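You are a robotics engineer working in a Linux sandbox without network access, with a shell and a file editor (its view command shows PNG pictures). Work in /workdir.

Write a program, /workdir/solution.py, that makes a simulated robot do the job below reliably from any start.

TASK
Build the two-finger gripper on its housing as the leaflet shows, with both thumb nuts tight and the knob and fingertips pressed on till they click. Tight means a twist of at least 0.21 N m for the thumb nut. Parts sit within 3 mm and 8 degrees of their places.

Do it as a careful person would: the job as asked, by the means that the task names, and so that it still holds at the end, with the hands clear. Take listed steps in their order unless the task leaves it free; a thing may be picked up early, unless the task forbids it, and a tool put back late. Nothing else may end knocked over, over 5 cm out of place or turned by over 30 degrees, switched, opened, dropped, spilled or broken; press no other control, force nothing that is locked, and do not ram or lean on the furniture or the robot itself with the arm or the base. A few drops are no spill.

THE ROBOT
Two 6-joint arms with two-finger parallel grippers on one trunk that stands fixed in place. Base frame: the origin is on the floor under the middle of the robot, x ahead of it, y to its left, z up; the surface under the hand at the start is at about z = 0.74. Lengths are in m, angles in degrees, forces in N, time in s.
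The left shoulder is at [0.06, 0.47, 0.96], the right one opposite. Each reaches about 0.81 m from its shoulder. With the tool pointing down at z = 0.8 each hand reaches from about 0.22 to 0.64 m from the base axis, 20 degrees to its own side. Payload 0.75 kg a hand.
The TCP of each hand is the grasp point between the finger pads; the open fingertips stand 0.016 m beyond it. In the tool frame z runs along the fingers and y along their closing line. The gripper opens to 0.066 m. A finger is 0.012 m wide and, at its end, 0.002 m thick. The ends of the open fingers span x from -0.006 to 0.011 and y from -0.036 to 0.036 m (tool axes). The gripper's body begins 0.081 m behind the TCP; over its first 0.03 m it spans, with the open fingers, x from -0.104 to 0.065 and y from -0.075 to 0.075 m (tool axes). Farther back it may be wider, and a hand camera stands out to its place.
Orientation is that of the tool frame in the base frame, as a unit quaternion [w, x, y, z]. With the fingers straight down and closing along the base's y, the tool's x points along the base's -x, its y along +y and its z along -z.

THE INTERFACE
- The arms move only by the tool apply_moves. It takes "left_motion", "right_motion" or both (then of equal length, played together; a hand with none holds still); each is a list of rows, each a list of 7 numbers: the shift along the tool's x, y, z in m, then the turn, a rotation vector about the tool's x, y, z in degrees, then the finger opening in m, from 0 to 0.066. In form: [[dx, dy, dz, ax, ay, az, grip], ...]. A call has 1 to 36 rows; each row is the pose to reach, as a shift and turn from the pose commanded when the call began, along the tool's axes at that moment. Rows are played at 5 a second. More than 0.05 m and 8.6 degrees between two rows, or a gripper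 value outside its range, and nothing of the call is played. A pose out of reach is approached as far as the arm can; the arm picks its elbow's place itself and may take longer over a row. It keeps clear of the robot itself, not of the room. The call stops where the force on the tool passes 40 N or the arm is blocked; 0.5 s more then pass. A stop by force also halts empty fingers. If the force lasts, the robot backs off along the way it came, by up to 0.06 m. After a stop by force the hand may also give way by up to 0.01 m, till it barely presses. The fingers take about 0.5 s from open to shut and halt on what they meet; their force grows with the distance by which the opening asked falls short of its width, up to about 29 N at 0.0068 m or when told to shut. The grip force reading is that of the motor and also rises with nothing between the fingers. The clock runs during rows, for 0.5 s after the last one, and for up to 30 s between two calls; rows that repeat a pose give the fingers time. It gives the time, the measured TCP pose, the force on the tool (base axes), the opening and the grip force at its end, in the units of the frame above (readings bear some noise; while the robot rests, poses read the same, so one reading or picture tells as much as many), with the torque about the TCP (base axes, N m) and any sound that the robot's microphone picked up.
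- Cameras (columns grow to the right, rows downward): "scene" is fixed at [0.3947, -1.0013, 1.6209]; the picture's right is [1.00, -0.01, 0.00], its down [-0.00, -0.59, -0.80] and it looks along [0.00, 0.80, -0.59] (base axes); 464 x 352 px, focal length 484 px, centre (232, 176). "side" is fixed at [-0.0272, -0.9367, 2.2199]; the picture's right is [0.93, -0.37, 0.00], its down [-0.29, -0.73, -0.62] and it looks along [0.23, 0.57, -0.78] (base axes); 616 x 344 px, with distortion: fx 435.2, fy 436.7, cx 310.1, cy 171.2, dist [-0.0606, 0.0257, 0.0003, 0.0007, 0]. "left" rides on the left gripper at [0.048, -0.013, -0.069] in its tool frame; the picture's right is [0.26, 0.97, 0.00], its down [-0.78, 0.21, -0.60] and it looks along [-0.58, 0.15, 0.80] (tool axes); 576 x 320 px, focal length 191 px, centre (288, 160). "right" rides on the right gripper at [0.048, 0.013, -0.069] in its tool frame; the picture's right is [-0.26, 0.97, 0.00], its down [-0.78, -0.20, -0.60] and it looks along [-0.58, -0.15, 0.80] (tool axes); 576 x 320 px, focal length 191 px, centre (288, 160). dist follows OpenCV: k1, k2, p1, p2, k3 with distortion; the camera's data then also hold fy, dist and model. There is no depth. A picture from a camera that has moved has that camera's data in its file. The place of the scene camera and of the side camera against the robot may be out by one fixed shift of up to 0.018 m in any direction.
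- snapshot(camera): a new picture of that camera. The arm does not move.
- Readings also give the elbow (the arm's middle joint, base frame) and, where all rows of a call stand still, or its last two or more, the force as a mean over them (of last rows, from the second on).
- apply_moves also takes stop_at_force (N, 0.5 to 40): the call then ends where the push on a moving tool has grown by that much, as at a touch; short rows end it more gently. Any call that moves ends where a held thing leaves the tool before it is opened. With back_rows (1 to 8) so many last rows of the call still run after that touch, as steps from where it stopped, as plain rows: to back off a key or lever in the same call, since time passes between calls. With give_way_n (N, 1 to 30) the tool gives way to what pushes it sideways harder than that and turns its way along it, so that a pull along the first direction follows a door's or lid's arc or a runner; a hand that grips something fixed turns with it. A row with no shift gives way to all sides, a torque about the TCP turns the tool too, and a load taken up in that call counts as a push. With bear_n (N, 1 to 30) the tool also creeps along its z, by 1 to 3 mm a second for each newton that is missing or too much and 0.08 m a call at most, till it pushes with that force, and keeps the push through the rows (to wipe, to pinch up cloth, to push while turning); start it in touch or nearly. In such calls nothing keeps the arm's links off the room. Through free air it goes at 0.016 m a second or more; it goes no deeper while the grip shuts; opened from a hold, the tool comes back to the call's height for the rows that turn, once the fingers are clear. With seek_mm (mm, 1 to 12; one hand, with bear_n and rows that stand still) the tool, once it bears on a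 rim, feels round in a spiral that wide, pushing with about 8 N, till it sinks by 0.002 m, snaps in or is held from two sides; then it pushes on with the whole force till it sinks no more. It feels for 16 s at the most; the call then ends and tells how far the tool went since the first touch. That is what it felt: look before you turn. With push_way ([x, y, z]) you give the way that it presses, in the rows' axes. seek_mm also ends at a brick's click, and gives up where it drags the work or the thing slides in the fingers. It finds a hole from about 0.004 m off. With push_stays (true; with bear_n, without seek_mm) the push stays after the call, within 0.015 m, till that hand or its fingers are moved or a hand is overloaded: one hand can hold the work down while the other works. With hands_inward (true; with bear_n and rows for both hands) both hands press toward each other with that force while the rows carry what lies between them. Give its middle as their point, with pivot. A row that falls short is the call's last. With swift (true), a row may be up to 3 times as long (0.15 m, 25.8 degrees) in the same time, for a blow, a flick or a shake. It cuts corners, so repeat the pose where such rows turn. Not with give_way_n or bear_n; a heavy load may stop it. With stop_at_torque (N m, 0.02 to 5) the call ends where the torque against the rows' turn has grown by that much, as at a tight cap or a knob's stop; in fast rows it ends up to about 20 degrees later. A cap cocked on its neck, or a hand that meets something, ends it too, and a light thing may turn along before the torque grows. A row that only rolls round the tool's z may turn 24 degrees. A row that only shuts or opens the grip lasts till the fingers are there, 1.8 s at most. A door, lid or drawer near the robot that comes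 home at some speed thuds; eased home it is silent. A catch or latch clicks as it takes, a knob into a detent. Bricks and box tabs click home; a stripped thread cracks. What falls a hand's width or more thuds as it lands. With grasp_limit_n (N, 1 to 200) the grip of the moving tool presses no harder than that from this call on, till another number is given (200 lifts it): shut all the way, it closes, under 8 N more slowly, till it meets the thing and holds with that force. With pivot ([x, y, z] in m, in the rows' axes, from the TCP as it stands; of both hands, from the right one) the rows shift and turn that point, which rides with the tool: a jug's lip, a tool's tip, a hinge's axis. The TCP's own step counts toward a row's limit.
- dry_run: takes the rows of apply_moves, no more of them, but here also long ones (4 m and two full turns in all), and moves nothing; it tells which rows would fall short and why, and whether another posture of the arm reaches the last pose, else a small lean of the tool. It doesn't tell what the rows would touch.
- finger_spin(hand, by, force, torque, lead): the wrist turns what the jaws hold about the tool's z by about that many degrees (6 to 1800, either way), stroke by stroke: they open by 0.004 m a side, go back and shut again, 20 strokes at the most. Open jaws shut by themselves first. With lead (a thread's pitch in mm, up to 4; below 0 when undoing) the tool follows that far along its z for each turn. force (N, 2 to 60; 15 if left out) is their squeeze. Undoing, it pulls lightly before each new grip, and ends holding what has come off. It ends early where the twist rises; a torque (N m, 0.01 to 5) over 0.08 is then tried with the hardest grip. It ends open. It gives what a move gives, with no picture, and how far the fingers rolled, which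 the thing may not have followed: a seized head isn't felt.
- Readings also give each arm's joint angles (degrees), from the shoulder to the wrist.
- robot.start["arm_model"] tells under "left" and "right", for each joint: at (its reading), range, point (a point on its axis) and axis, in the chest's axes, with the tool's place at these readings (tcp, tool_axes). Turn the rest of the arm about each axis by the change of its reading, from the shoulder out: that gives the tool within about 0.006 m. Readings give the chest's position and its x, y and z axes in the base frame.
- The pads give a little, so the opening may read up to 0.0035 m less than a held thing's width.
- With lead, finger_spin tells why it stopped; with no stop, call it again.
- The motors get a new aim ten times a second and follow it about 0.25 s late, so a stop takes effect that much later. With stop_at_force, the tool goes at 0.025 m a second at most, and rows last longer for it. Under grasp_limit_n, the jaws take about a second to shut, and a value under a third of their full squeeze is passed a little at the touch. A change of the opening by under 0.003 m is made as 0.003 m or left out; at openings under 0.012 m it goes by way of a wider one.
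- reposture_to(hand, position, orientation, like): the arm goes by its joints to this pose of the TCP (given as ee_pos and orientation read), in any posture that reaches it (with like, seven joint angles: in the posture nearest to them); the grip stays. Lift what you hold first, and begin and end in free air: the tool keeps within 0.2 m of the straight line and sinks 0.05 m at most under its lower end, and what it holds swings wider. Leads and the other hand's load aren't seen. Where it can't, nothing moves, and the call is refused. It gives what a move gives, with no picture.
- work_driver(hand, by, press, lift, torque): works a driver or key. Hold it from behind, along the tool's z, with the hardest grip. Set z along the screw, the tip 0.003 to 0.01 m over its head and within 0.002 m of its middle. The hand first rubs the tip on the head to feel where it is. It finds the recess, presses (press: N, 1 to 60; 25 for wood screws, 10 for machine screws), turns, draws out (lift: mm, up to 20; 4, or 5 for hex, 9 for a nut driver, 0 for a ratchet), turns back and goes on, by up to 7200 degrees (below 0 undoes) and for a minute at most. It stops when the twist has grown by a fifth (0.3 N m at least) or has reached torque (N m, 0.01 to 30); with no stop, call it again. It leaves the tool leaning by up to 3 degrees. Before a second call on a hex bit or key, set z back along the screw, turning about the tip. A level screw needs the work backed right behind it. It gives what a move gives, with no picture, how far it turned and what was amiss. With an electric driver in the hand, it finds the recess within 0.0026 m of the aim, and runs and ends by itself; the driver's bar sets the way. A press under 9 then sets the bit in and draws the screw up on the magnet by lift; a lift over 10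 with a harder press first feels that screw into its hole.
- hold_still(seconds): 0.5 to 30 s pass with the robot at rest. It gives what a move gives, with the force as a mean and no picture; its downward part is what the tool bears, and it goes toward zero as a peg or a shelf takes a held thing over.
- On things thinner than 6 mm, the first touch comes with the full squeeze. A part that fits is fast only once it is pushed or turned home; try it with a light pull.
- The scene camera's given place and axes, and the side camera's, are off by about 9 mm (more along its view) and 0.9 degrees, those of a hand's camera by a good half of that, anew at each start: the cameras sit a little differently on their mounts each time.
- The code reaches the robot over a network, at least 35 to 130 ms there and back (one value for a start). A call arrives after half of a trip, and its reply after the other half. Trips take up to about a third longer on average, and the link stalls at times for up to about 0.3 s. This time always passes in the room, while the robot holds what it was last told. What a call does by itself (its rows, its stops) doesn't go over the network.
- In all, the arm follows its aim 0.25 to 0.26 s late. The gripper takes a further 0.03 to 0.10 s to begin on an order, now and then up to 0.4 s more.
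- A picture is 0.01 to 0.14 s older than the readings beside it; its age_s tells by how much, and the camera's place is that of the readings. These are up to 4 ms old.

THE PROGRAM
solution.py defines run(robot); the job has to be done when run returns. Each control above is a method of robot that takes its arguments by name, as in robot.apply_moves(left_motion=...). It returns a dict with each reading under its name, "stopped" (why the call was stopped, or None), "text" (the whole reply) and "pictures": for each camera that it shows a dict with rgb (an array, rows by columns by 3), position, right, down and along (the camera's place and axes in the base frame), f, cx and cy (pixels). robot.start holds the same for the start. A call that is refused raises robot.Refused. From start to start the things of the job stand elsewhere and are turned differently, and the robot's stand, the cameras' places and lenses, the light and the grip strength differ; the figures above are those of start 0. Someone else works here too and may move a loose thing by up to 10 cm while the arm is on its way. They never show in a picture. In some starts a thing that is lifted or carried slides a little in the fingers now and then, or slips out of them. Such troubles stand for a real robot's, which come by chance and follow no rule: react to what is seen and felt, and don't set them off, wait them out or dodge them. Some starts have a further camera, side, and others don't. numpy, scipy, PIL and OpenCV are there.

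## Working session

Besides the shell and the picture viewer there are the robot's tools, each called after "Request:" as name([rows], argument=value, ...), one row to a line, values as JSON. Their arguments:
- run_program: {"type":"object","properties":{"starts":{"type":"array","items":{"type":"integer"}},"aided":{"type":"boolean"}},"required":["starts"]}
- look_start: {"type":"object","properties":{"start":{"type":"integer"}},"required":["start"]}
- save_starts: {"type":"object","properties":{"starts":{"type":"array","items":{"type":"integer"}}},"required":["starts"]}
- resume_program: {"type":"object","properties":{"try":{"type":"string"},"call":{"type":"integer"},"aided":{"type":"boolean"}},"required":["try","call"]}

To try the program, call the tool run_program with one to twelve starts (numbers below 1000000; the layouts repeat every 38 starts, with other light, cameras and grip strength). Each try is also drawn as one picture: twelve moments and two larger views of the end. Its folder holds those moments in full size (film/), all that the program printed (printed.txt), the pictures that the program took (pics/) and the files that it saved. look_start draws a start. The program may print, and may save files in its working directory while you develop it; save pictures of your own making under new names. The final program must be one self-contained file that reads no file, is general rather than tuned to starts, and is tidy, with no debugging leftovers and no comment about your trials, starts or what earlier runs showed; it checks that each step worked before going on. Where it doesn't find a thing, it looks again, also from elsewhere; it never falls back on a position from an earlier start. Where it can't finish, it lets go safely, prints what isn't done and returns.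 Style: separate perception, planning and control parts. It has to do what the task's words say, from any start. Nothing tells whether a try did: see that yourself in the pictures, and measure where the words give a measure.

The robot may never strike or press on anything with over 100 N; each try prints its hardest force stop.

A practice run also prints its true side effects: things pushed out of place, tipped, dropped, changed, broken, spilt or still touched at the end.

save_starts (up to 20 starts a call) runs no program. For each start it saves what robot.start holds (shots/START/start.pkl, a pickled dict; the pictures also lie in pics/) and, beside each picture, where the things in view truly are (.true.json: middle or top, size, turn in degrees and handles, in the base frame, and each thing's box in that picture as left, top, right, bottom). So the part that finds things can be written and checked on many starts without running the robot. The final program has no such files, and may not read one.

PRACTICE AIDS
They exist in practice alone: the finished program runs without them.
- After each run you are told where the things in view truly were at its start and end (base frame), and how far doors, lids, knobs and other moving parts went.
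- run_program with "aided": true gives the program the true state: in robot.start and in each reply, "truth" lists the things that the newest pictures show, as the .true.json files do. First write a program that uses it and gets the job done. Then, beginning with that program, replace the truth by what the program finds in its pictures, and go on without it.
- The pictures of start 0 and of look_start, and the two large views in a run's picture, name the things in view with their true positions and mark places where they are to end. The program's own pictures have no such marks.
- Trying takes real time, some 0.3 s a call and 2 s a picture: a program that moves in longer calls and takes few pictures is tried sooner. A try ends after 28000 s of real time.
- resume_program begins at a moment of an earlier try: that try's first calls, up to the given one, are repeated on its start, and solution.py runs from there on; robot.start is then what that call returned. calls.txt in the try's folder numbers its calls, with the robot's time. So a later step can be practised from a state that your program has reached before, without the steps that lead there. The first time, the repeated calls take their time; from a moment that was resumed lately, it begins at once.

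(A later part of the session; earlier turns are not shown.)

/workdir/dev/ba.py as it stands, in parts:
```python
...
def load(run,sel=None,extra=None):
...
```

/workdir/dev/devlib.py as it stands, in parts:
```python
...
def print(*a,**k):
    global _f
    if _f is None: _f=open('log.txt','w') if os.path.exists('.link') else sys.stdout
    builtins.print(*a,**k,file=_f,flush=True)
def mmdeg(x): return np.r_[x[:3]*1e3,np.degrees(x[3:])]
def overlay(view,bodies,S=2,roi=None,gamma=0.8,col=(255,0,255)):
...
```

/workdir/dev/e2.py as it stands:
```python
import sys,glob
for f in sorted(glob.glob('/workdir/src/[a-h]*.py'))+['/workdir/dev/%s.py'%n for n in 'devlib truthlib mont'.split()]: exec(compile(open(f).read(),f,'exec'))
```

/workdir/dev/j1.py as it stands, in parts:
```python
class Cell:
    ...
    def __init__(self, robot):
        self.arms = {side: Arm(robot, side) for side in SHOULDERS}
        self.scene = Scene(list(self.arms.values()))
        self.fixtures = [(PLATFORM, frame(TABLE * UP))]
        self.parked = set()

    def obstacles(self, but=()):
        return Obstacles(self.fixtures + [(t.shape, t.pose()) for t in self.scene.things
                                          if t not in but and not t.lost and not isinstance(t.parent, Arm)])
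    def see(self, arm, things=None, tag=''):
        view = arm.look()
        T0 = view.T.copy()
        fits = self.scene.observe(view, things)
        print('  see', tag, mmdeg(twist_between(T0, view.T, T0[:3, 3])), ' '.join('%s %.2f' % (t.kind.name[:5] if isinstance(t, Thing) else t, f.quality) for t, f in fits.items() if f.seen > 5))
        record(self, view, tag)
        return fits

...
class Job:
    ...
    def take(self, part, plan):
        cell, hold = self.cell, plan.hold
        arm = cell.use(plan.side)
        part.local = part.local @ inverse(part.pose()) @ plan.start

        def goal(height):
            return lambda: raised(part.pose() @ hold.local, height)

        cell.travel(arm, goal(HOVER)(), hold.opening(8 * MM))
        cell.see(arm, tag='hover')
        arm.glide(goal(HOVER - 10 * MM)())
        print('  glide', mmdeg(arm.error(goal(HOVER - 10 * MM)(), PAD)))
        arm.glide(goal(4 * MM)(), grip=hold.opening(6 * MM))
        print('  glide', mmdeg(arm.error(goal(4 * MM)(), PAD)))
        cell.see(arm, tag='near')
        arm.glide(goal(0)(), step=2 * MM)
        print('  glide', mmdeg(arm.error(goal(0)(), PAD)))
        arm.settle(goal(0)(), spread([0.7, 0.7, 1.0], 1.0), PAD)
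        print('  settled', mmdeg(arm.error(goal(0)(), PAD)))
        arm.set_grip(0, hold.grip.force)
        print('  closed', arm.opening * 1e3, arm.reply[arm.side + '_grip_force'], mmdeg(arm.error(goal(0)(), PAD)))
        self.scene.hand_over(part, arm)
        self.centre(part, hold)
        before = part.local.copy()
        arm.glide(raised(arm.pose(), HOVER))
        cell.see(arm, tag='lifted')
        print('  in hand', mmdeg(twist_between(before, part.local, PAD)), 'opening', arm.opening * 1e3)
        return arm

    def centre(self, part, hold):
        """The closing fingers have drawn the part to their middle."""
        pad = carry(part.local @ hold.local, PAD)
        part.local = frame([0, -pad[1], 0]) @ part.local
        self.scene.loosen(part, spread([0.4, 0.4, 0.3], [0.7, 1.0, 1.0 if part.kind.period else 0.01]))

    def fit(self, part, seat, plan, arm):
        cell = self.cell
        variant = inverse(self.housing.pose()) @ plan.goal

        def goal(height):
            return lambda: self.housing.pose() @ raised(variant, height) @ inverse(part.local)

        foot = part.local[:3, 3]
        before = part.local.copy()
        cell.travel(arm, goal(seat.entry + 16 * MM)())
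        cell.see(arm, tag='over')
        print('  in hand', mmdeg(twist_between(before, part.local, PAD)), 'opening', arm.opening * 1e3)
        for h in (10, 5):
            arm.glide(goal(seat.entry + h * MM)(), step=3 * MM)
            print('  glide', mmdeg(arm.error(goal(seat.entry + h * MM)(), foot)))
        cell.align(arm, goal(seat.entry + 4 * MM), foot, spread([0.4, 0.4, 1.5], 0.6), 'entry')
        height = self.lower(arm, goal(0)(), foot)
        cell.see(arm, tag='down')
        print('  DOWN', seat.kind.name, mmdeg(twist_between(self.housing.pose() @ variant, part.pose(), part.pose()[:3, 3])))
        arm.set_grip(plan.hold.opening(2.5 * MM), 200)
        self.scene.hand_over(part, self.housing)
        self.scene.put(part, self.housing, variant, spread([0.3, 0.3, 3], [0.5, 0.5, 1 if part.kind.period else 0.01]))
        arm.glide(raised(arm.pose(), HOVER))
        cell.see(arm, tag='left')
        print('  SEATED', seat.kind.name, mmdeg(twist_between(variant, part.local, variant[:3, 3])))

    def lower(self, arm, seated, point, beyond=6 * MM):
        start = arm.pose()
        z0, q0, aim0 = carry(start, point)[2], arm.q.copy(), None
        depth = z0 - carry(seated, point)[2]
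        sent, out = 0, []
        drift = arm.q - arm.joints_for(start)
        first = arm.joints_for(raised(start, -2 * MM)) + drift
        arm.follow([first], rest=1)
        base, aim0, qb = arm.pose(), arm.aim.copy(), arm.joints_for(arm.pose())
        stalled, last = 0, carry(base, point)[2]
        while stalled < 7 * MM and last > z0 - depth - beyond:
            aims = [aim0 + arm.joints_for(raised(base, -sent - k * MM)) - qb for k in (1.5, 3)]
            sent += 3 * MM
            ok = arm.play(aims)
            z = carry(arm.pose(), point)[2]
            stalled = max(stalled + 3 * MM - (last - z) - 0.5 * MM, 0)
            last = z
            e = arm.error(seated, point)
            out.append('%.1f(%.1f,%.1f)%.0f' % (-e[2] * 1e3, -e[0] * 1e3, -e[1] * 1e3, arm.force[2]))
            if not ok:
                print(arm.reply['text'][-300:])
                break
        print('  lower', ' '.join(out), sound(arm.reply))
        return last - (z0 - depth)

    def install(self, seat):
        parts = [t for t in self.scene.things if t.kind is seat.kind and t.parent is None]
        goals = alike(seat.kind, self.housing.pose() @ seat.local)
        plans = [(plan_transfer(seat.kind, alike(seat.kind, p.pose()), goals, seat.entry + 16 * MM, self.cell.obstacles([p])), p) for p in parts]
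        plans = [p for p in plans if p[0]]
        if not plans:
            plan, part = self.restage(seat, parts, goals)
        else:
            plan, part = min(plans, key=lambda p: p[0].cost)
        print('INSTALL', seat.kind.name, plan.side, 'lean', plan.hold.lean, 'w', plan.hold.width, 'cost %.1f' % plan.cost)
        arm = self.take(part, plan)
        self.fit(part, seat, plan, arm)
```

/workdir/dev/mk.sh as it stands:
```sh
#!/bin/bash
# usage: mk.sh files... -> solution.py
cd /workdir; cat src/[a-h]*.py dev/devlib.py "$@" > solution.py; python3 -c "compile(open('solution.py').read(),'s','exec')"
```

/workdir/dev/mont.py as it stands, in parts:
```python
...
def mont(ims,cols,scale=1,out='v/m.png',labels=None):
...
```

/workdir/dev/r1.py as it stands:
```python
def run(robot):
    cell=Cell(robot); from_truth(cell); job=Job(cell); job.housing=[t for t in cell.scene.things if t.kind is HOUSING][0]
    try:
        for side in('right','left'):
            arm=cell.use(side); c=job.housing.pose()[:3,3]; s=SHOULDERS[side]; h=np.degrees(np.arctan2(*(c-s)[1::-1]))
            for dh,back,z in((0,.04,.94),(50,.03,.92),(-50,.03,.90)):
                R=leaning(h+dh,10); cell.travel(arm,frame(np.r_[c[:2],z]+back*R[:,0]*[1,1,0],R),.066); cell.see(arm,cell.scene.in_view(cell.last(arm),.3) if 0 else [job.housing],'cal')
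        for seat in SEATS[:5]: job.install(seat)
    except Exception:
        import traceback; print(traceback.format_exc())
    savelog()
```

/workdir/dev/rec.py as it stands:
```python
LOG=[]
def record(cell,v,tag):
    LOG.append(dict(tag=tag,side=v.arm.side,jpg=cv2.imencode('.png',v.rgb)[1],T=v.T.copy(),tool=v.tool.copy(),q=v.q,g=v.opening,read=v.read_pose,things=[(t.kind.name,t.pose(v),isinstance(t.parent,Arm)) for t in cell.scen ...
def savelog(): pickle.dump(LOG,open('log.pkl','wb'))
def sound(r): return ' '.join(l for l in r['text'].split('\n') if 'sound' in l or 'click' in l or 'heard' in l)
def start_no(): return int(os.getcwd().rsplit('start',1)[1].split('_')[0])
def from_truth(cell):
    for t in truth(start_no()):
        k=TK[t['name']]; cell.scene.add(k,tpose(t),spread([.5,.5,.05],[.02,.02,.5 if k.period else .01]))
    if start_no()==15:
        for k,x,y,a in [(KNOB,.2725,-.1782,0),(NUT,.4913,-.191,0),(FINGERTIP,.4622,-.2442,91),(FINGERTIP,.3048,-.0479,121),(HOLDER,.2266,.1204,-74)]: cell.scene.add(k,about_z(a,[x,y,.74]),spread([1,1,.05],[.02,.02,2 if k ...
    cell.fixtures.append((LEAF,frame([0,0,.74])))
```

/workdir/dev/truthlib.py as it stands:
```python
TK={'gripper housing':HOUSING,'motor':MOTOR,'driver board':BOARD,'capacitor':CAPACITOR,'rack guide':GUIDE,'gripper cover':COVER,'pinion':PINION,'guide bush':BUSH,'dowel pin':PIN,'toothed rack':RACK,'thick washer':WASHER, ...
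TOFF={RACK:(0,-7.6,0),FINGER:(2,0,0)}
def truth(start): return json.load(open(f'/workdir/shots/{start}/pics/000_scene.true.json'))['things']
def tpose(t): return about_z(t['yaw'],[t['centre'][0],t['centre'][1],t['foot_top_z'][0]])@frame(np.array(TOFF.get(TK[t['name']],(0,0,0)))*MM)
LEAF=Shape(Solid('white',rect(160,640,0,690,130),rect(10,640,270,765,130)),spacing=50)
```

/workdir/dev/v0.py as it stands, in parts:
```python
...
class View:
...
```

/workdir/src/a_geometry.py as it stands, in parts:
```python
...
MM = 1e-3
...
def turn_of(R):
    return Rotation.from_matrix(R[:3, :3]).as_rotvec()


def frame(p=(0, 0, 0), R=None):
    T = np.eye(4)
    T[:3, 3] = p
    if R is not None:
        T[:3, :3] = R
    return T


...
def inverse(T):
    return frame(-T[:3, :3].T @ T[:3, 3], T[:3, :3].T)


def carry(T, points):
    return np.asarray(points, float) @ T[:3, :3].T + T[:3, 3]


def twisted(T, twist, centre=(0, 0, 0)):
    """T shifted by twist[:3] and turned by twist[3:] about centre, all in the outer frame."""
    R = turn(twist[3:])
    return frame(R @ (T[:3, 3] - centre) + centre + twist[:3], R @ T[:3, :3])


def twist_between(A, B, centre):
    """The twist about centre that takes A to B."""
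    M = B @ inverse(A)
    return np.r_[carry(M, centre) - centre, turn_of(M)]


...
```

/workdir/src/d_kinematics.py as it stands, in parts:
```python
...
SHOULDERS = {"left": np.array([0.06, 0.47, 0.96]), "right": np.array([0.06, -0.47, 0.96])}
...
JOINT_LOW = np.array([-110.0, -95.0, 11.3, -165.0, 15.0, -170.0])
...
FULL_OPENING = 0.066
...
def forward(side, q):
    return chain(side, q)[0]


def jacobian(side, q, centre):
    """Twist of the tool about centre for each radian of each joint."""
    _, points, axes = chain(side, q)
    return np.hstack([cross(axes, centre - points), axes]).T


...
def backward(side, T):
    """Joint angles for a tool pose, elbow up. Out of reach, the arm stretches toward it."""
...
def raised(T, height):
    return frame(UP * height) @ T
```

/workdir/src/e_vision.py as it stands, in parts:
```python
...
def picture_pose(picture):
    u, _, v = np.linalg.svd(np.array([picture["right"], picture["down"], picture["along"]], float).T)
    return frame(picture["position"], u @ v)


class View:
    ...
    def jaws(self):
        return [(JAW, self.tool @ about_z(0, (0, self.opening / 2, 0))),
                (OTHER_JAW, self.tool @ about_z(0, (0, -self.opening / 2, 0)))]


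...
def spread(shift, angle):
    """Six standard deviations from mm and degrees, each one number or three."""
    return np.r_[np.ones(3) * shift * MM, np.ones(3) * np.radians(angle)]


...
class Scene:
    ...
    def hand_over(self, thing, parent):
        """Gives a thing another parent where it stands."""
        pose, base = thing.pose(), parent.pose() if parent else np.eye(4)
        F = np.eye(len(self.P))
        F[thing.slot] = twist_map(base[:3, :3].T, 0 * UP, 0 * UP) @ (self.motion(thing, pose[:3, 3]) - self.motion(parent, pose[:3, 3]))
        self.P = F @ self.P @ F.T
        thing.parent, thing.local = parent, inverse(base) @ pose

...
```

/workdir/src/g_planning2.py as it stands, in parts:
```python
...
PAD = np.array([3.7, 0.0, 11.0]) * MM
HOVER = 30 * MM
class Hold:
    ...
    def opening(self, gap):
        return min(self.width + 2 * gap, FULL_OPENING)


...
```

```bash
cd /workdir; cat > src/h_control.py <<'EOF'


# ======================================================================================
# Control: one arm
# ======================================================================================

class Slack:
    """How far an arm's joints rest from their aims: a sag, a friction band round it and a tremor (degrees)."""

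    TREMOR, TREMOR_TRAVEL = spread(0.55, 0.14), 4 * MM
    DOUBT = np.array([0.03, 0.15, 0.12, 0.05, 0.08, 0.05])

    def __init__(self, side):
        self.side = side
        self.x = np.zeros(18)
        self.P = np.diag(np.r_[self.DOUBT, 0.6 * self.DOUBT, np.full(6, 0.2)] ** 2)

    def band(self, q):
        out = np.hypot(*(forward(self.side, q)[:2, 3] - SHOULDERS[self.side][:2]))
        return (np.array([0, 0.1 + 2.7 * out, 0.22, 0, 0.18, 0]) + self.x[:6],
                np.maximum(np.array([0.16, 0.5 + 1.35 * out, 0.42, 0.15, 0.18, 0.17]) + self.x[6:12], 0.05))

    def tremor(self, q):
        J = jacobian(self.side, q, forward(self.side, q)[:3, 3])
        M = np.degrees(np.linalg.solve(J.T @ J + 1e-5 * np.eye(6), J.T * self.TREMOR))
        return M @ M.T

    def lasting(self, aims):
        """The share of the present tremor that outlasts a move through these aims."""
        travel = np.linalg.norm(np.diff(forward(self.side, aims)[:, :3, 3], axis=0), axis=1).sum()
        return max(1 - travel / self.TREMOR_TRAVEL, 0.0)

    def loosen(self, share):
        self.P[range(6), range(6)] += (share * self.DOUBT) ** 2

    def move(self, aims):
        keep = self.lasting(aims)
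        F = np.r_[np.ones(12), np.full(6, keep)]
        self.x, self.P = F * self.x, self.P * np.outer(F, F)
        self.P[12:, 12:] += (1 - keep ** 2) * self.tremor(aims[-1])
        self.loosen(np.sqrt(min(0.01 + np.abs(aims[-1] - aims[0])[:3].sum() / 80, 0.5)))

    def learn(self, q, aim, ways):
        """Takes in where the joints came to rest; ways tells how each turned last, 0 for not at all."""
        sag, half = self.band(q)
        off = q - aim - sag - self.x[12:]
        ways = np.where(ways != 0, ways, -np.sign(off) * (np.abs(off) > half))
        used = np.flatnonzero(ways)
        A = np.hstack([np.eye(6), -np.diag(ways), np.eye(6)])[used]
        gain = self.P @ A.T @ np.linalg.inv(A @ self.P @ A.T + 0.05 ** 2 * np.eye(len(used)))
        self.x = self.x + gain @ (off + ways * half)[used]
        self.P = self.P - gain @ A @ self.P


class Arm:
    """Moves one arm by its joints, allowing for their slack and for the calibration that the scene keeps."""

    def __init__(self, robot, side):
        self.robot, self.side, self.slack = robot, side, Slack(side)
        self.signs = np.array([1, 1, 1, 1, 1, 1]) if side == "right" else np.array([-1, 1, 1, -1, 1, -1])
        self.offsets = np.zeros(6)
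        self.read(robot.start)
        self.read_mount = inverse(self.read_pose) @ picture_pose(robot.start["pictures"][side])
        self.mount = self.read_mount.copy()
        self.aim, self.grip = self.q.copy(), min(self.opening, FULL_OPENING)

    def read(self, reply):
        def value(name):
            return np.array(reply[f"{self.side}_{name}"], float)

        w, x, y, z = value("orientation")
        self.read_pose = frame(value("ee_pos"), Rotation.from_quat([x, y, z, w]).as_matrix())
        q, tcp = value("joint angles")[[0, 1, 3, 4, 5, 6]] * self.signs, self.read_pose[:3, 3]
        J = jacobian(self.side, q, tcp)[:3] * np.radians(1)
        self.q = q + J.T @ np.linalg.solve(J @ J.T + np.eye(3) * (1.5 * MM) ** 2, tcp - forward(self.side, q)[:3, 3])
        self.force, self.moment = value("contact_force"), value("moment")
        self.opening, self.reply = float(value("opening")), reply

    def corrected(self, q, read_pose):
        return forward(self.side, q + self.offsets) @ inverse(forward(self.side, q)) @ read_pose

    def pose(self):
        return self.corrected(self.q, self.read_pose)

    def joints_for(self, T):
        return backward(self.side, T) - self.offsets

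    def error(self, goal, point):
        """The twist that takes the tool to goal, about a point given in the tool's frame."""
        pose = self.pose()
        return twist_between(pose, goal, carry(pose, point))

    def look(self):
        view = View(self.robot.snapshot(camera=self.side)["pictures"][self.side], self)
        self.read_pose = view.read_pose
        return view

    def anchor(self):
        """Makes the commanded pose a known one, so that rows can be reckoned from it. For free air only."""
        T = forward(self.side, self.q - self.slack.band(self.q)[0])
        x, y, z, w = Rotation.from_matrix(T[:3, :3]).as_quat().tolist()
        self.read(self.robot.reposture_to(hand=self.side, position=T[:3, 3].tolist(), orientation=[w, x, y, z]))
        self.aim = backward(self.side, T)

    def play(self, aims, grip=None, **options):
        """Sends joint aims as rows. False where the robot stopped or fell short."""
        self.grip = self.grip if grip is None else float(np.clip(grip, 0, FULL_OPENING))
        for first in range(0, len(aims), 36):
            part = np.array(aims[first:first + 36])
            steps = inverse(forward(self.side, self.aim)) @ forward(self.side, part)
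            rows = [[*T[:3, 3].tolist(), *np.degrees(turn_of(T)).tolist(), self.grip] for T in steps]
            reply = self.robot.apply_moves(**{self.side + "_motion": rows}, **options)
            self.read(reply)
            self.slack.move(np.vstack([self.aim, part]))
            self.aim = part[-1]
            if reply["stopped"] or "commanded pose is now" in reply["text"] or "out of reach" in reply["text"]:
                self.aim = self.q.copy()
                self.slack.loosen(1.5)
                return False
        return True

    def _rows_to(self, start, end, swift):
        a, b = forward(self.side, np.array([start, end]))
        size = max(np.linalg.norm(b[:3, 3] - a[:3, 3]) / 0.047, np.degrees(np.linalg.norm(turn_of(inverse(a) @ b))) / 8.2)
        count = int(size / (3 if swift else 1)) + 1
        return [start + (end - start) * (k + 1) / count for k in range(count)]

    def follow(self, path, grip=None, rest=0, free=True, **options):
        """Goes through joint postures, each aim leading by the slack of the way that its joint turns."""
        tremor = np.sqrt(np.diag(self.slack.tremor(path[-1])))
        aims, aim, last, run = [], self.aim, self.q.copy(), np.zeros(6)
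        for q in path:
            sag, half = self.slack.band(q)
            step = q - last
            lead = np.clip(step / (0.6 * tremor), -1, 1)
            lead[1] = np.sign(step[1]) if abs(step[1]) > 0.04 else np.clip((aim - q + sag)[1] / half[1], -1, 1)
            aim = q - sag + lead * half
            aim = aim - self.slack.x[12:] * self.slack.lasting(np.array([self.aim, aim]))
            aim[2] = max(aim[2], JOINT_LOW[2] + 4)
            aims += self._rows_to(aims[-1] if aims else self.aim, aim, options.get("swift"))
            run = np.where(run * step > 0, run + step, np.where(np.abs(lead) == 1, step, 0))
            last = np.where(np.abs(lead) == 1, q, last)
        before = self.q
        done = self.play(aims + [aim] * rest, grip, **options)
        if done and free:
            gone = self.q - before
            ways = np.sign(gone) * (np.abs(gone) > 0.07) if len(path) == 1 else np.sign(run) * (np.abs(run) > 0.8)
            self.slack.learn(self.q, self.aim, ways)
        return done

    def line(self, goal, step):
        """Postures along the straight line to a pose."""
        start = self.pose()
        twist = twist_between(start, goal, start[:3, 3])
        count = int(max(np.linalg.norm(twist[:3]) / step, np.degrees(np.linalg.norm(twist[3:])) / (step * 400))) + 1
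        drift = self.q - self.joints_for(start)
        return [self.joints_for(twisted(start, twist * (k + 1) / count, start[:3, 3])) + drift for k in range(count)]

    def glide(self, goal, step=8 * MM, **options):
        return self.follow(self.line(goal, step), **options)

    def step(self, goal, **options):
        return self.follow(self.line(goal, 1.0), **options)

    def trim(self, goal, point, allowed):
        """The posture that puts a point of the tool within allowed of goal, sparing the joints with most slack."""
        J = jacobian(self.side, self.q + self.offsets, carry(self.pose(), point)) * np.radians(1) / allowed[:, None]
        error = self.error(goal, point) / allowed
        for still in ([1, 2], [1], []):
            used = [k for k in range(6) if k not in still]
            change = np.zeros(6)
            change[used] = np.linalg.solve(J[:, used].T @ J[:, used] + 0.5 * np.eye(len(used)), J[:, used].T @ error)
            if np.abs(J @ change - error).max() < 0.7:
                break
        return self.q + change

    def settle(self, goal, allowed, point=PAD, tries=6):
        """Trims the tool in free air until it is within allowed of goal."""
        for _ in range(tries):
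            if (np.abs(self.error(goal, point)) < allowed).all():
                return True
            self.follow([self.trim(goal, point, allowed)])
            print('    trim', mmdeg(self.error(goal, point)))
        return bool((np.abs(self.error(goal, point)) < allowed).all())

    def set_grip(self, opening, force=200, rows=2):
        return self.play([self.aim] * rows, opening, grasp_limit_n=force)
EOF
python3 - <<'EOF'
s=open('/workdir/dev/j1.py').read()
a=s.index("        arm.glide(goal(HOVER - 10 * MM)())"); b=s.index("        arm.set_grip(0, hold.grip.force)")
s=s[:a]+'''        arm.glide(goal(HOVER - 10 * MM)())
        arm.glide(goal(4 * MM)(), grip=hold.opening(6 * MM))
        print('  glide', mmdeg(arm.error(goal(4 * MM)(), PAD)))
        cell.see(arm, tag='near')
        arm.step(goal(0)())
        print('  step', mmdeg(arm.error(goal(0)(), PAD)))
        arm.settle(goal(0)(), spread([0.8, 0.8, 1.0], 1.0))
'''+s[b:]
a=s.index("        for h in (10, 5):"); b=s.index("        cell.see(arm, tag='down')")
s=s[:a]+'''        for h in (11, 7):
            arm.step(goal(seat.entry + h * MM)())
            print('  step', mmdeg(arm.error(goal(seat.entry + h * MM)(), foot)))
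        cell.see(arm, tag='entry')
        for h in (4, 2):
            arm.step(goal(seat.entry + h * MM)())
            print('  step', mmdeg(arm.error(goal(seat.entry + h * MM)(), foot)))
        arm.settle(goal(seat.entry + 2 * MM)(), spread([0.5, 0.5, 1.2], 0.7), foot)
        height = self.lower(arm, goal(0)(), foot)
'''+s[b:]
a=s.index("    def lower("); b=s.index("    def install(")
s=s[:a]+'''    def lower(self, arm, seated, point, beyond=12 * MM):
        wanted = height = -arm.error(seated, point)[2]
        out = []
        while height - wanted < 5 * MM and wanted > -beyond:
            wanted = min(wanted, height) - 2.5 * MM
            ok = arm.step(raised(seated, wanted), free=False)
            e = arm.error(seated, point)
            height = -e[2]
            out.append('%.1f/%.1f(%.1f,%.1f)%.0f' % (height * 1e3, (height - wanted) * 1e3, -e[0] * 1e3, -e[1] * 1e3, arm.force[2]) + sound(arm.reply))
            if not ok:
                print(arm.reply['text'][-300:])
                break
        print('  lower', ' '.join(out))
        arm.step(raised(seated, height - 1 * MM), free=False)
        return height

'''+s[b:]
s=s.replace("arm.set_grip(plan.hold.opening(2.5 * MM), 200)","arm.set_grip(plan.hold.opening(2.5 * MM))")
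s=s.replace("        self.parked = set()\n","        self.parked = set()\n        for arm in self.arms.values():\n            arm.anchor()\n",1)
s=s.replace("        self.centre(part, hold)\n","        self.centre(part, hold)\n        arm.slack.loosen(1)\n")
s=s.replace("        self.scene.hand_over(part, self.housing)\n","        arm.slack.loosen(1)\n")
open('/workdir/dev/j1.py','w').write(s)
EOF
sed -i 's/SEATS\[:5\]/SEATS[:7]/' dev/r1.py; dev/mk.sh dev/truthlib.py dev/rec.py dev/j1.py dev/r1.py
```

```text
(no output)
```

Request:
run_program(starts=[15])

```text
start 15: the program ran to its end; ended at 255 s after 254 calls; force stops 0; side effects: none; picture: runs/018_start15/film.png
truly, at the start (base frame, m): gripper housing middle [0.396, 0.038, 0.792], turned -90.0 degrees; motor middle [0.288, 0.251, 0.772], turned -118.0 degrees; driver board middle [0.36, 0.454, 0.756], turned -9.0 degrees; capacitor middle [0.199, 0.27, 0.756], turned -19.0 degrees; rack guide middle [0.333, 0.349, 0.755], turned -9.0 degrees; gripper cover middle [0.479, 0.238, 0.744], turned -98.0 degrees; pinion middle [0.395, 0.205, 0.76], turned 32.0 degrees; guide bush middle [0.494, 0.038, 0.748], turned 177.0 degrees; dowel pin middle [0.28, -0.113, 0.753], turned -48.0 degrees; toothed rack middle [0.251, -0.041, 0.76], turned 89.0 degrees; thick washer middle [0.233, 0.099, 0.766], turned -74.0 degrees; gripper finger middle [0.196, -0.106, 0.772], turned -82.0 degrees; dowel pin middle [0.315, 0.057, 0.753], turned 16.0 degrees; toothed rack middle [0.412, -0.12, 0.76], turned -154.0 degrees; thick washer middle [0.246, 0.055, 0.766], turned -74.0 degrees; gripper finger middle [0.561, -0.343, 0.772], turned 4.0 degrees
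truly, at the end (base frame, m): gripper housing middle [0.396, 0.038, 0.792], turned -90.0 degrees; motor middle [0.396, 0.038, 0.799], turned -136.0 degrees; driver board middle [0.396, 0.069, 0.79], turned -90.0 degrees; capacitor middle [0.396, 0.008, 0.79], turned 45.0 degrees; rack guide middle [0.396, 0.038, 0.809], turned -90.0 degrees; gripper cover middle [0.479, 0.238, 0.744], turned -98.0 degrees; pinion middle [0.396, 0.038, 0.831], turned 13.0 degrees; guide bush middle [0.494, 0.038, 0.748], turned 177.0 degrees; dowel pin middle [0.414, 0.088, 0.794], turned -31.0 degrees; toothed rack middle [0.251, -0.041, 0.76], turned 89.0 degrees; thick washer middle [0.233, 0.099, 0.766], turned -74.0 degrees; gripper finger middle [0.196, -0.106, 0.772], turned -82.0 degrees; dowel pin middle [0.378, -0.012, 0.794], turned 32.0 degrees; toothed rack middle [0.412, -0.12, 0.76], turned -154.0 degrees; thick washer middle [0.246, 0.055, 0.766], turned -74.0 degrees; gripper finger middle [0.561, -0.343, 0.772], turned 4.0 degrees
```

```bash
cd /workdir; grep -v '^  see' runs/018_start15/log.txt | cut -c1-460
```

```text
  travel left 10 err [-0.14  0.72 -0.09  0.11  0.21  0.01]
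  travel right 5 err [-0.5   1.98  0.59  0.21 -0.12  0.2 ]
  travel right 3 err [-0.15 -0.05  0.24  0.08  0.2  -0.08]
  travel right 6 err [-0.59 -1.05 -1.01 -0.28 -0.1  -0.14]
  travel right 19 err [-0.99  0.29 -1.46 -0.01  0.46 -0.16]
  travel left 14 err [ 0.34  0.62  0.   -0.05  0.25  0.16]
  travel left 3 err [ 0.41  0.24 -0.24 -0.06  0.18  0.12]
  travel left 6 err [ 0.18 -1.61  1.19 -0.38 -0.07 -0.25]
INSTALL driver board left lean 0 w 0.04 cost 3.2
  travel left 12 err [ 0.01  1.85 -1.05 -0.18  0.37 -0.02]
  glide [-0.62  0.38  0.09  0.08  0.06  0.  ]
  step [ 0.36  0.13  0.02  0.08  0.15 -0.11]
  closed 38.9 25.1 [ 0.68 -0.38  1.11 -0.03  0.05  0.  ]
  in hand [ 0.05 -0.06  0.17 -0.04  0.18  0.11] opening 38.9
  travel left 17 err [-0.77 -1.28 -3.03  0.29  0.05 -0.12]
  in hand [ 0.15 -0.04 -0.25  0.14  0.02  0.15] opening 38.9
  step [-1.54 -1.81 -0.8   0.09  0.14  0.07]
  step [-0.1  -0.65  0.69 -0.23 -0.17 -0.  ]
  step [-0.62 -0.86  0.45 -0.03 -0.19  0.01]
  step [-0.13 -1.63  2.02 -0.18 -0.03  0.12]
    trim [ 0.51 -0.57  1.94 -0.19 -0.35  0.03]
    trim [-1.13 -0.06 -0.38 -0.19 -0.18  0.01]
    trim [-0.04  1.05 -0.18 -0.18 -0.17  0.01]
    trim [ 0.1   0.69  0.22 -0.26 -0.09  0.01]
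    trim [-0.3   0.19  0.21 -0.26 -0.09  0.01]
  lower 22.2/0.9(0.5,0.1)0 22.1/3.3(0.6,-0.1)4 22.0/5.7(0.7,-0.2)10
  DOWN driver board [ 0.37 -1.04 22.32  0.1  -0.08  0.01]
  SEATED driver board [ 0.13 -0.08  1.41  0.1   0.22  0.12]
INSTALL capacitor left lean -15 w 0.016 cost 5.7
  travel left 14 err [ 0.33 -1.47  0.4   0.09  0.05  0.1 ]
  glide [-1.07  0.59 -0.84  0.14  0.16 -0.13]
  step [-0.4   0.16 -0.25  0.17  0.14 -0.24]
  closed 14.8 25.2 [-0.18  0.06  0.05  0.17  0.14 -0.24]
  in hand [ 0.6  -0.13  0.19 -0.14 -0.53  0.02] opening 14.8
  travel left 13 err [ 0.68 -0.77 -0.72  0.32  0.14 -0.15]
  in hand [ 0.1  -0.02 -0.19 -0.    0.03 -0.01] opening 14.8
  step [-0.51  0.05 -0.13 -0.11  0.16 -0.14]
  step [-0.66 -0.1  -0.85 -0.05  0.31 -0.04]
  step [-0.78  1.25 -0.2  -0.01 -0.05 -0.12]
  step [-0.16  0.04  1.1  -0.16 -0.   -0.03]
  lower 20.6/0.2(-0.2,-0.5)2 17.8/-0.1(0.1,-0.1)1 17.1/1.8(0.7,-0.3)-3 13.3/0.5(0.7,0.1)1 10.8/0.5(-0.2,0.3)2 6.4/-1.4(0.1,-0.1)1 5.8/1.9(0.7,-0.6)-1 2.6/1.2(0.6,-0.7)4 2.5/3.6(0.6,-0.8)8 2.4/6.0(0.6,-1.0)10
  DOWN capacitor [ 0.2  -0.29  2.66 -0.35 -0.07  0.04]
  SEATED capacitor [ 0.02  0.02 -2.64 -0.03 -0.   -0.  ]
INSTALL motor left lean 0 w 0.032 cost 0.3
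  travel left 11 err [ 2.17 -0.05 -1.68 -0.07 -0.19 -0.04]
  glide [-0.21 -0.17 -0.18 -0.21  0.12 -0.07]
  step [ 0.08 -0.26  0.   -0.14 -0.07  0.02]
  closed 31.099999999999998 25.1 [ 0.66  0.    0.54  0.13 -0.06 -0.19]
  in hand [ 0.62  0.03  0.15 -0.   -0.35 -0.01] opening 31.099999999999998
  travel left 13 err [-0.69 -0.58  3.64 -0.12 -0.13 -0.24]
  in hand [ 0.11 -0.03  0.01 -0.09 -0.05 -0.02] opening 31.099999999999998
  step [ 0.56 -0.92  2.72 -0.07 -0.09  0.06]
  step [-0.15  0.55 -2.15  0.11  0.21 -0.35]
  step [ 0.9  -0.88 -0.06  0.08 -0.03 -0.28]
  step [-0.71  0.14 -0.69 -0.16  0.25 -0.29]
    trim [-0.06  0.71 -0.66 -0.02  0.02  0.27]
    trim [ 0.91 -0.21 -0.59 -0.3  -0.21  0.11]
    trim [ 0.24 -0.77 -0.44 -0.1  -0.33 -0.15]
    trim [-1.06 -0.33 -1.26 -0.08 -0.07 -0.15]
    trim [-0.66 -0.24  0.84 -0.08 -0.08  0.12]
    trim [ 0.52 -1.02  0.71 -0.3  -0.21  0.12]
  lower 24.6/-0.2(-0.2,0.3)-0 23.1/1.0(-0.3,0.3)1 22.7/3.1(0.1,0.2)2 21.7/4.7(0.5,0.2)1 18.3/3.8(0.5,-0.1)2 15.3/3.3(-0.3,0.0)-1 12.5/3.0(0.6,-0.0)1 12.3/5.3(0.4,-0.1)3
  DOWN motor [ 0.57 -0.65 11.65 -0.13  0.03  0.08]
  SEATED motor [-0.04  0.11  0.17 -0.08 -0.26 -0.  ]
INSTALL dowel pin left lean 8 w 0.01 cost 1.1
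  travel left 6 err [-1.97  0.15 -1.18  0.35  0.31 -0.21]
  glide [ 1.53 -0.72 -0.42 -0.17 -0.24  0.04]
  step [-0.37 -1.27 -1.02 -0.05 -0.07  0.12]
    trim [ 0.59 -0.83 -0.13 -0.01  0.18  0.01]
    trim [ 0.97 -0.09  0.2   0.19  0.06  0.03]
    trim [ 0.66 -0.19  0.19  0.11  0.1  -0.33]
  closed 8.9 25.0 [ 0.56 -0.19  0.09  0.11  0.1  -0.33]
  in hand [ 0.47  0.12  0.04 -0.3  -0.58 -0.01] opening 8.9
  travel left 6 err [ 2.73 -1.91  1.04  0.13 -0.34  0.05]
  in hand [ 0.08 -0.01  0.01 -0.25 -0.08 -0.01] opening 8.9
  step [-0.58 -1.21 -0.61  0.21  0.02 -0.07]
  step [-1.16 -0.45 -1.9   0.3   0.23 -0.06]
  step [ 0.81 -0.48  0.48  0.07 -0.07 -0.01]
  step [ 0.22 -0.53  1.44 -0.18 -0.09 -0.02]
    trim [-0.42  0.65 -0.13 -0.03 -0.02 -0.03]
    trim [-0.16  0.42 -0.04 -0.08 -0.13 -0.03]
  lower 13.4/-0.1(-0.5,0.5)-2 13.3/2.4(0.8,-1.6)4 12.6/4.2(0.6,-1.0)5 12.5/6.6(0.5,-0.9)8
  DOWN dowel pin [ 0.49 -0.67 12.25  0.02  0.04  0.02]
  SEATED dowel pin [-0.13  0.07  0.69 -0.09 -0.15  0.  ]
INSTALL dowel pin left lean 15 w 0.01 cost 7.0
  travel left 7 err [-1.55 -1.3  -2.97  0.06 -0.07 -0.22]
  glide [ 0.03 -1.34  2.66 -0.56 -0.23 -0.2 ]
  step [-0.28  0.83 -0.35  0.1   0.05  0.16]
    trim [-0.06  1.04 -0.64  0.2  -0.01  0.17]
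    trim [-0.83  1.82 -5.55  0.06 -0.06 -0.13]
    trim [-0.59  1.15 -2.46  0.13  0.01 -0.27]
    trim [ 0.03  0.    0.03 -0.04 -0.01 -0.  ]
  closed 8.9 25.2 [-0.01  0.1  -0.17 -0.09  0.17  0.14]
  in hand [ 0.32  0.17 -0.14  0.14 -0.58 -0.01] opening 8.9
  travel left 12 err [ 0.54  0.25 -8.94  0.48  0.61  0.09]
  in hand [ 0.05  0.03  0.01  0.02 -0.12 -0.  ] opening 8.9
  step [ 0.49 -0.82 -0.77 -0.02  0.18  0.2 ]
  step [ 0.31  0.58  0.97 -0.   -0.21 -0.12]
  step [-1.17  1.07 -1.32  0.16  0.34  0.23]
  step [ 0.02  0.98  0.29  0.17 -0.04  0.06]
    trim [ 1.29 -0.51  3.37 -0.23 -0.38  0.01]
    trim [-0.18 -0.01  1.86 -0.36 -0.32  0.08]
    trim [-1.12  0.56  0.46 -0.28 -0.09  0.22]
    trim [ 0.38  0.    0.67 -0.2  -0.39 -0.37]
  lower 12.3/-0.5(-0.1,-1.1)2 8.9/-0.9(0.5,0.1)2 5.6/-0.8(0.7,0.1)2 1.9/-1.2(0.9,-0.1)3 -0.3/0.3(0.8,-0.6)6 -0.4/2.7(0.9,-0.7)10 -0.5/5.1(1.2,-0.8)12
  DOWN dowel pin [ 1.37 -1.29  0.07 -0.14 -0.23 -0.  ]
  SEATED dowel pin [ 0. -0.  0.  0.  0.  0.]
INSTALL rack guide left lean 0 w 0.056 cost 0.5
  travel left 11 err [ 0.16  0.18 -0.56 -0.05 -0.02  0.27]
  glide [-0.44  0.78 -0.79  0.06  0.12  0.19]
  step [-0.29  0.75 -0.84  0.12  0.26  0.2 ]
  closed 55.5 24.6 [-0.3   0.36 -0.15  0.13  0.26  0.21]
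  in hand [ 0.05 -0.02  0.23  0.17 -0.25  0.02] opening 55.5
  travel left 12 err [ 0.64  0.31  3.24 -0.32 -0.15 -0.04]
  in hand [-0.03  0.    0.07  0.   -0.01  0.02] opening 55.5
  step [-0.85 -0.46  1.84 -0.11 -0.    0.  ]
  step [-1.22  0.34 -1.24  0.05  0.16  0.02]
  step [-0.95 -0.34 -0.51  0.07  0.14  0.06]
  step [ 0.36 -0.45  1.12  0.07 -0.02  0.09]
  lower 48.9/0.5(0.1,0.2)0 45.9/0.0(0.1,0.8)1 43.9/0.5(0.5,0.7)-0 43.7/2.8(0.6,0.6)0 37.4/-1.0(0.0,0.8)-1 36.0/1.2(0.5,0.6)0 32.4/0.1(0.5,0.6)1 31.6/1.8(0.7,0.6)0 28.9/1.6(0.5,0.6)1 25.1/0.3(-0.1,1.2)-2 23.6/1.3(0.6,0.5)1 21.3/1.5(0.6,0.4)1 19.6/2.3(0.2,0.6)0 14.5/-0.3(0.1,0.9)-0 12.3/0.3(0.4,0.7)1 11.0/1.5(0.5,0.6)1 7.8/0.7(0.0,0.6)0 6.8/2.2(0.5,0.5)1 3.8/1.7(0.1,0.4)1 1.9/2.4(0.6,0.4)2 0.9/3.9(0.5,0.5)4 0.7/6.1(0.5,0.4)7
  DOWN rack guide [ 0.11 -0.51  0.61 -0.06 -0.04 -0.01]
  SEATED rack guide [ 0.17 -0.01  0.81 -0.37 -0.08 -0.02]
INSTALL pinion left lean 0 w 0.012 cost 0.3
  travel left 10 err [-0.95  1.45 -4.78  0.28  0.43  0.24]
  glide [ 0.76 -0.35  0.62 -0.21 -0.05 -0.06]
  step [ 0.83 -1.47 -0.27  0.12  0.16 -0.08]
    trim [ 0.73 -0.7   0.96  0.32  0.32  0.04]
  closed 11.1 25.3 [0.69 0.01 0.75 0.26 0.48 0.04]
  in hand [ 0.34 -0.03  0.18 -0.22  0.04  0.13] opening 11.1
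  travel left 9 err [-0.62 -1.71 -1.42 -0.02 -0.15 -0.32]
  in hand [ 0.03 -0.02  0.01 -0.04  0.13 -0.03] opening 11.1
  step [-0.51 -1.26  1.68  0.11  0.12 -0.18]
  step [-0.02 -1.23  1.16 -0.11 -0.01 -0.08]
  step [-0.13 -2.15  0.31 -0.28  0.01  0.12]
  step [ 0.33 -0.03 -1.15  0.01  0.25  0.14]
  lower 21.7/1.1(0.3,-0.2)-1 19.4/1.2(0.8,-0.8)2 18.1/2.5(0.5,-0.4)4 14.1/1.0(0.5,-0.8)2 11.5/0.9(0.6,-0.5)2 8.9/0.8(0.5,-0.6)2 7.2/1.6(0.7,-0.7)1 4.7/1.6(0.5,-0.7)3 1.6/1.0(0.7,-0.9)3 0.6/2.5(0.7,-0.8)8 0.5/4.8(1.1,-1.3)12 0.6/7.4(1.5,-1.6)14
  DOWN pinion [ 1.27 -2.33  0.81 -0.11 -0.11  0.05]
  SEATED pinion [-0.05  0.02  0.78 -0.02 -0.03 -0.02]
```

```bash
cd /workdir; cat > dev/lv.py <<'EOF'
KN={k.name:k for k in globals().values() if isinstance(k,Kind)}
class LV(View):
    def __init__(s,l):
        s.l=l; s.rgb=cv2.imdecode(l['jpg'],1); s.size=np.array([576,320]); s.focal=l.get('f',191.3); s.centre=np.array([287.5,159.5]); s.opening=l['g']; s.T0=l['T']; s.M=inverse(l['T'])@l['tool']; s.set(l['T'])
        white=max(float(np.percentile(s.rgb[::4,::4].max(2),85)),40.0); s.tones=cv2.GaussianBlur((s.rgb.astype(np.float32)*(0.9/white))**0.6,(0,0),0.6)
    def set(s,T): s.T=T; s.eye=T[:3,3]; s.tool=T@s.M
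def loadlog(d): return pickle.load(open('/workdir/runs/%s/log.pkl'%d,'rb'))
def show(l,S=3,roi=(150,10,430,220),over=True):
    v=LV(l); return overlay(v,([(KN[k].shape,T) for k,T,_ in l['things']]+v.jaws()) if over else [],S,roi)
EOF
sed -i "s/'devlib truthlib mont'/'devlib truthlib mont lv'/" dev/e2.py
python3 - <<'EOF'
exec(open('/workdir/dev/e2.py').read())
L=loadlog('018_start15'); idx=[i for i,l in enumerate(L) if l['tag']=='entry']
for i in idx: print(i,L[i]['tool'][:3,0],L[i]['tool'][:3,1])
mont([show(L[idx[k]],3.2) for k in (0,2,3,5)],2)
EOF
grep '^  see' runs/018_start15/log.txt | sed -n '7,200p' | grep -E 'over|entry|down|left' | cut -c1-110
```

```text
10 [-0.  1.  0.] [ 1.  0. -0.]
17 [-0.48 -0.84  0.26] [-0.87  0.5  -0.01]
24 [-0.51  0.86  0.  ] [ 0.86  0.51 -0.  ]
31 [-0.71  0.69 -0.14] [ 0.7   0.71 -0.01]
38 [-0.69  0.68 -0.24] [0.7  0.71 0.  ]
45 [-0.  1. -0.] [1.   0.   0.01]
52 [-0.44  0.9  -0.01] [ 0.9   0.44 -0.  ]
  see hover [-1.23 -0.89  0.37 -0.09 -0.05  0.22] 0 0.86 1 0.85 drive 0.66 rack  0.73
  see lifted [ 0.06 -0.08  0.13  0.04 -0.01  0.01] 0 0.86 1 0.86 drive 0.68 rack  0.70 cover 0.25
  see over [ 1.06  0.56 -0.75  0.2  -0.01  0.06] 0 0.86 1 0.85 housi 0.70 drive 0.65 guide 0.75 rack 0.62 dowe
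  see entry [ 0.31  0.03 -0.17  0.02  0.06  0.  ] 0 0.86 1 0.85 housi 0.73 drive 0.69 guide 0.73 dowel 0.72 ra
  see down [ 0.14  0.01 -0.11  0.01  0.05 -0.  ] 0 0.86 1 0.85 housi 0.72 drive 0.69 guide 0.73 rack 0.79 dowe
  see left [ 0.   -0.11 -0.07 -0.    0.02 -0.01] 0 0.84 1 0.85 housi 0.74 drive 0.62 guide 0.76 rack 0.49 dowe
  see hover [-0.76  1.31 -0.33  0.12 -0.23  0.2 ] 0 0.86 1 0.84 housi 0.01 motor 0.67 capac 0.70 rack  0.66 wa
  see over [-0.08 -0.95  0.67 -0.26 -0.2  -0.04] 0 0.77 1 0.69 housi 0.75 drive 0.73 capac 0.67 cover 0.77 rac
  see entry [-0.01 -0.05 -0.08  0.01 -0.02 -0.03] 0 0.75 1 0.69 housi 0.75 drive 0.71 capac 0.68 cover 0.78 ra
  see down [ 0.01 -0.13 -0.16  0.01 -0.   -0.01] 0 0.73 1 0.60 housi 0.73 drive 0.72 capac 0.65 cover 0.78 rac
  see left [-0.04 -0.05  0.02 -0.01  0.01 -0.01] 0 0.74 1 0.76 housi 0.75 drive 0.72 capac 0.66 cover 0.79 rac
  see hover [-0.8   1.08 -0.22  0.19  0.21  0.09] 0 0.86 1 0.86 housi 0.72 motor 0.69 drive 0.82 rack  0.70 co
  see near [ 0.1   0.08  0.03 -0.01  0.01  0.03] 0 0.86 1 0.86 housi 0.72 motor 0.74 rack  0.69 cover 0.80 pin
  see lifted [ 0.03  0.03  0.05 -0.    0.02 -0.02] 0 0.86 1 0.86 housi 0.73 motor 0.74 rack  0.71 cover 0.81 p
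  see over [-0.22 -0.65  0.1  -0.2  -0.   -0.08] 0 0.81 1 0.71 housi 0.62 motor 0.72 drive 0.78 cover 0.75 gui
  see entry [ 0.02  0.    0.01  0.02 -0.   -0.02] 0 0.81 1 0.68 housi 0.63 motor 0.73 drive 0.77 cover 0.75 gu
  see down [ 0.26  0.25 -0.27  0.01  0.06 -0.02] 0 0.77 1 0.67 housi 0.62 motor 0.78 drive 0.78 guide 0.72 dow
  see left [ 0.02  0.01 -0.11 -0.02  0.05 -0.01] 0 0.83 1 0.74 housi 0.62 motor 0.82 drive 0.73 capac 0.72 cov
  see hover [ 0.02  0.84 -0.51  0.18  0.03  0.  ] 0 0.69 1 0.86 housi 0.64 capac 0.69 rack 0.63 finge 0.67 dow
  see over [ 0.1  -0.39  0.38 -0.15 -0.04 -0.05] 0 0.84 1 0.83 housi 0.64 motor 0.76 drive 0.68 capac 0.70 gui
  see entry [ 0.06  0.04  0.07 -0.01  0.02 -0.02] 0 0.83 1 0.82 housi 0.63 motor 0.75 drive 0.67 capac 0.68 gu
  see down [-0.02  0.    0.09  0.    0.01 -0.02] 0 0.73 1 0.79 housi 0.63 motor 0.72 drive 0.69 capac 0.67 gui
  see left [-0.01 -0.03 -0.   -0.03  0.01 -0.02] 0 0.85 1 0.85 housi 0.65 motor 0.78 drive 0.69 capac 0.69 gui
  see hover [-0.22  0.16 -0.44  0.06  0.07  0.01] 0 0.86 1 0.84 dowel 0.58 finge 0.52 rack 0.68 knob 0.81 fing
  see over [ 0.17 -0.12  0.32  0.01 -0.03 -0.  ] 0 0.83 1 0.86 housi 0.61 motor 0.75 drive 0.70 capac 0.65 cov
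  see entry [ 0.   -0.03  0.26  0.03  0.01  0.  ] 0 0.82 1 0.86 housi 0.59 motor 0.78 drive 0.67 capac 0.74 co
  see down [ 0.03 -0.05  0.14  0.05  0.04  0.02] 0 0.86 1 0.45 housi 0.60 motor 0.76 drive 0.70 capac 0.71 cov
  see left [ 0.07 -0.14  0.12  0.    0.01  0.01] 0 0.86 1 0.84 housi 0.58 motor 0.75 drive 0.71 capac 0.72 cov
  see hover [ 0.11 -0.    0.02 -0.02 -0.09  0.  ] 0 0.86 1 0.85 rack  0.72 cover 0.78
  see near [-0.   -0.01  0.12 -0.02 -0.04  0.01] 0 0.86 1 0.85 rack  0.69 cover 0.78
  see lifted [-0.02  0.02  0.08  0.    0.    0.01] 0 0.86 1 0.86 rack  0.69 cover 0.79
  see over [-0.02 -0.15 -0.25 -0.04 -0.    0.01] 0 0.86 1 0.85 rack  0.71 guide 0.85 rack 0.65 washe 0.74 fing
  see entry [-0.04 -0.08 -0.21 -0.01  0.01 -0.01] 0 0.86 1 0.85 rack  0.71 guide 0.85 rack 0.65 washe 0.71 fin
  see down [ 0.01  0.02 -0.2   0.01  0.01 -0.01] 0 0.86 1 0.86 housi 0.70 motor 0.62 rack  0.70 guide 0.72 rac
  see left [-0.11 -0.05 -0.06 -0.    0.01 -0.01] 0 0.86 1 0.83 housi 0.70 motor 0.42 rack  0.70 guide 0.73 rac
  see hover [-0.25  0.07  0.02  0.05  0.01 -0.04] 0 0.84 1 0.82 housi 0.50 rack  0.06 cover 0.78 pinio 0.65 fi
  see near [ 0.    0.11  0.13  0.05 -0.02  0.03] 0 0.84 1 0.81 housi 0.55 rack  0.13 cover 0.78 pinio 0.62
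  see lifted [-0.09 -0.    0.09  0.01  0.02 -0.01] 0 0.82 1 0.82 housi 0.64 motor 0.55 rack  0.49 cover 0.77 p
  see over [ 0.15 -0.12 -0.05 -0.07 -0.01 -0.03] 0 0.83 1 0.84 housi 0.72 rack  0.74 pinio 0.64 guide 0.73 rac
  see entry [ 0.03 -0.07 -0.05 -0.01  0.01 -0.02] 0 0.84 1 0.81 housi 0.76 rack  0.69 pinio 0.62 guide 0.74 ra
  see down [ 0.02  0.05 -0.14  0.03  0.02 -0.01] 0 0.84 1 0.82 housi 0.75 rack  0.69 pinio 0.70 guide 0.74 rac
  see left [ 0.04  0.   -0.11  0.    0.   -0.02] 0 0.84 1 0.78 housi 0.75 rack  0.74 pinio 0.69 guide 0.75 rac
```

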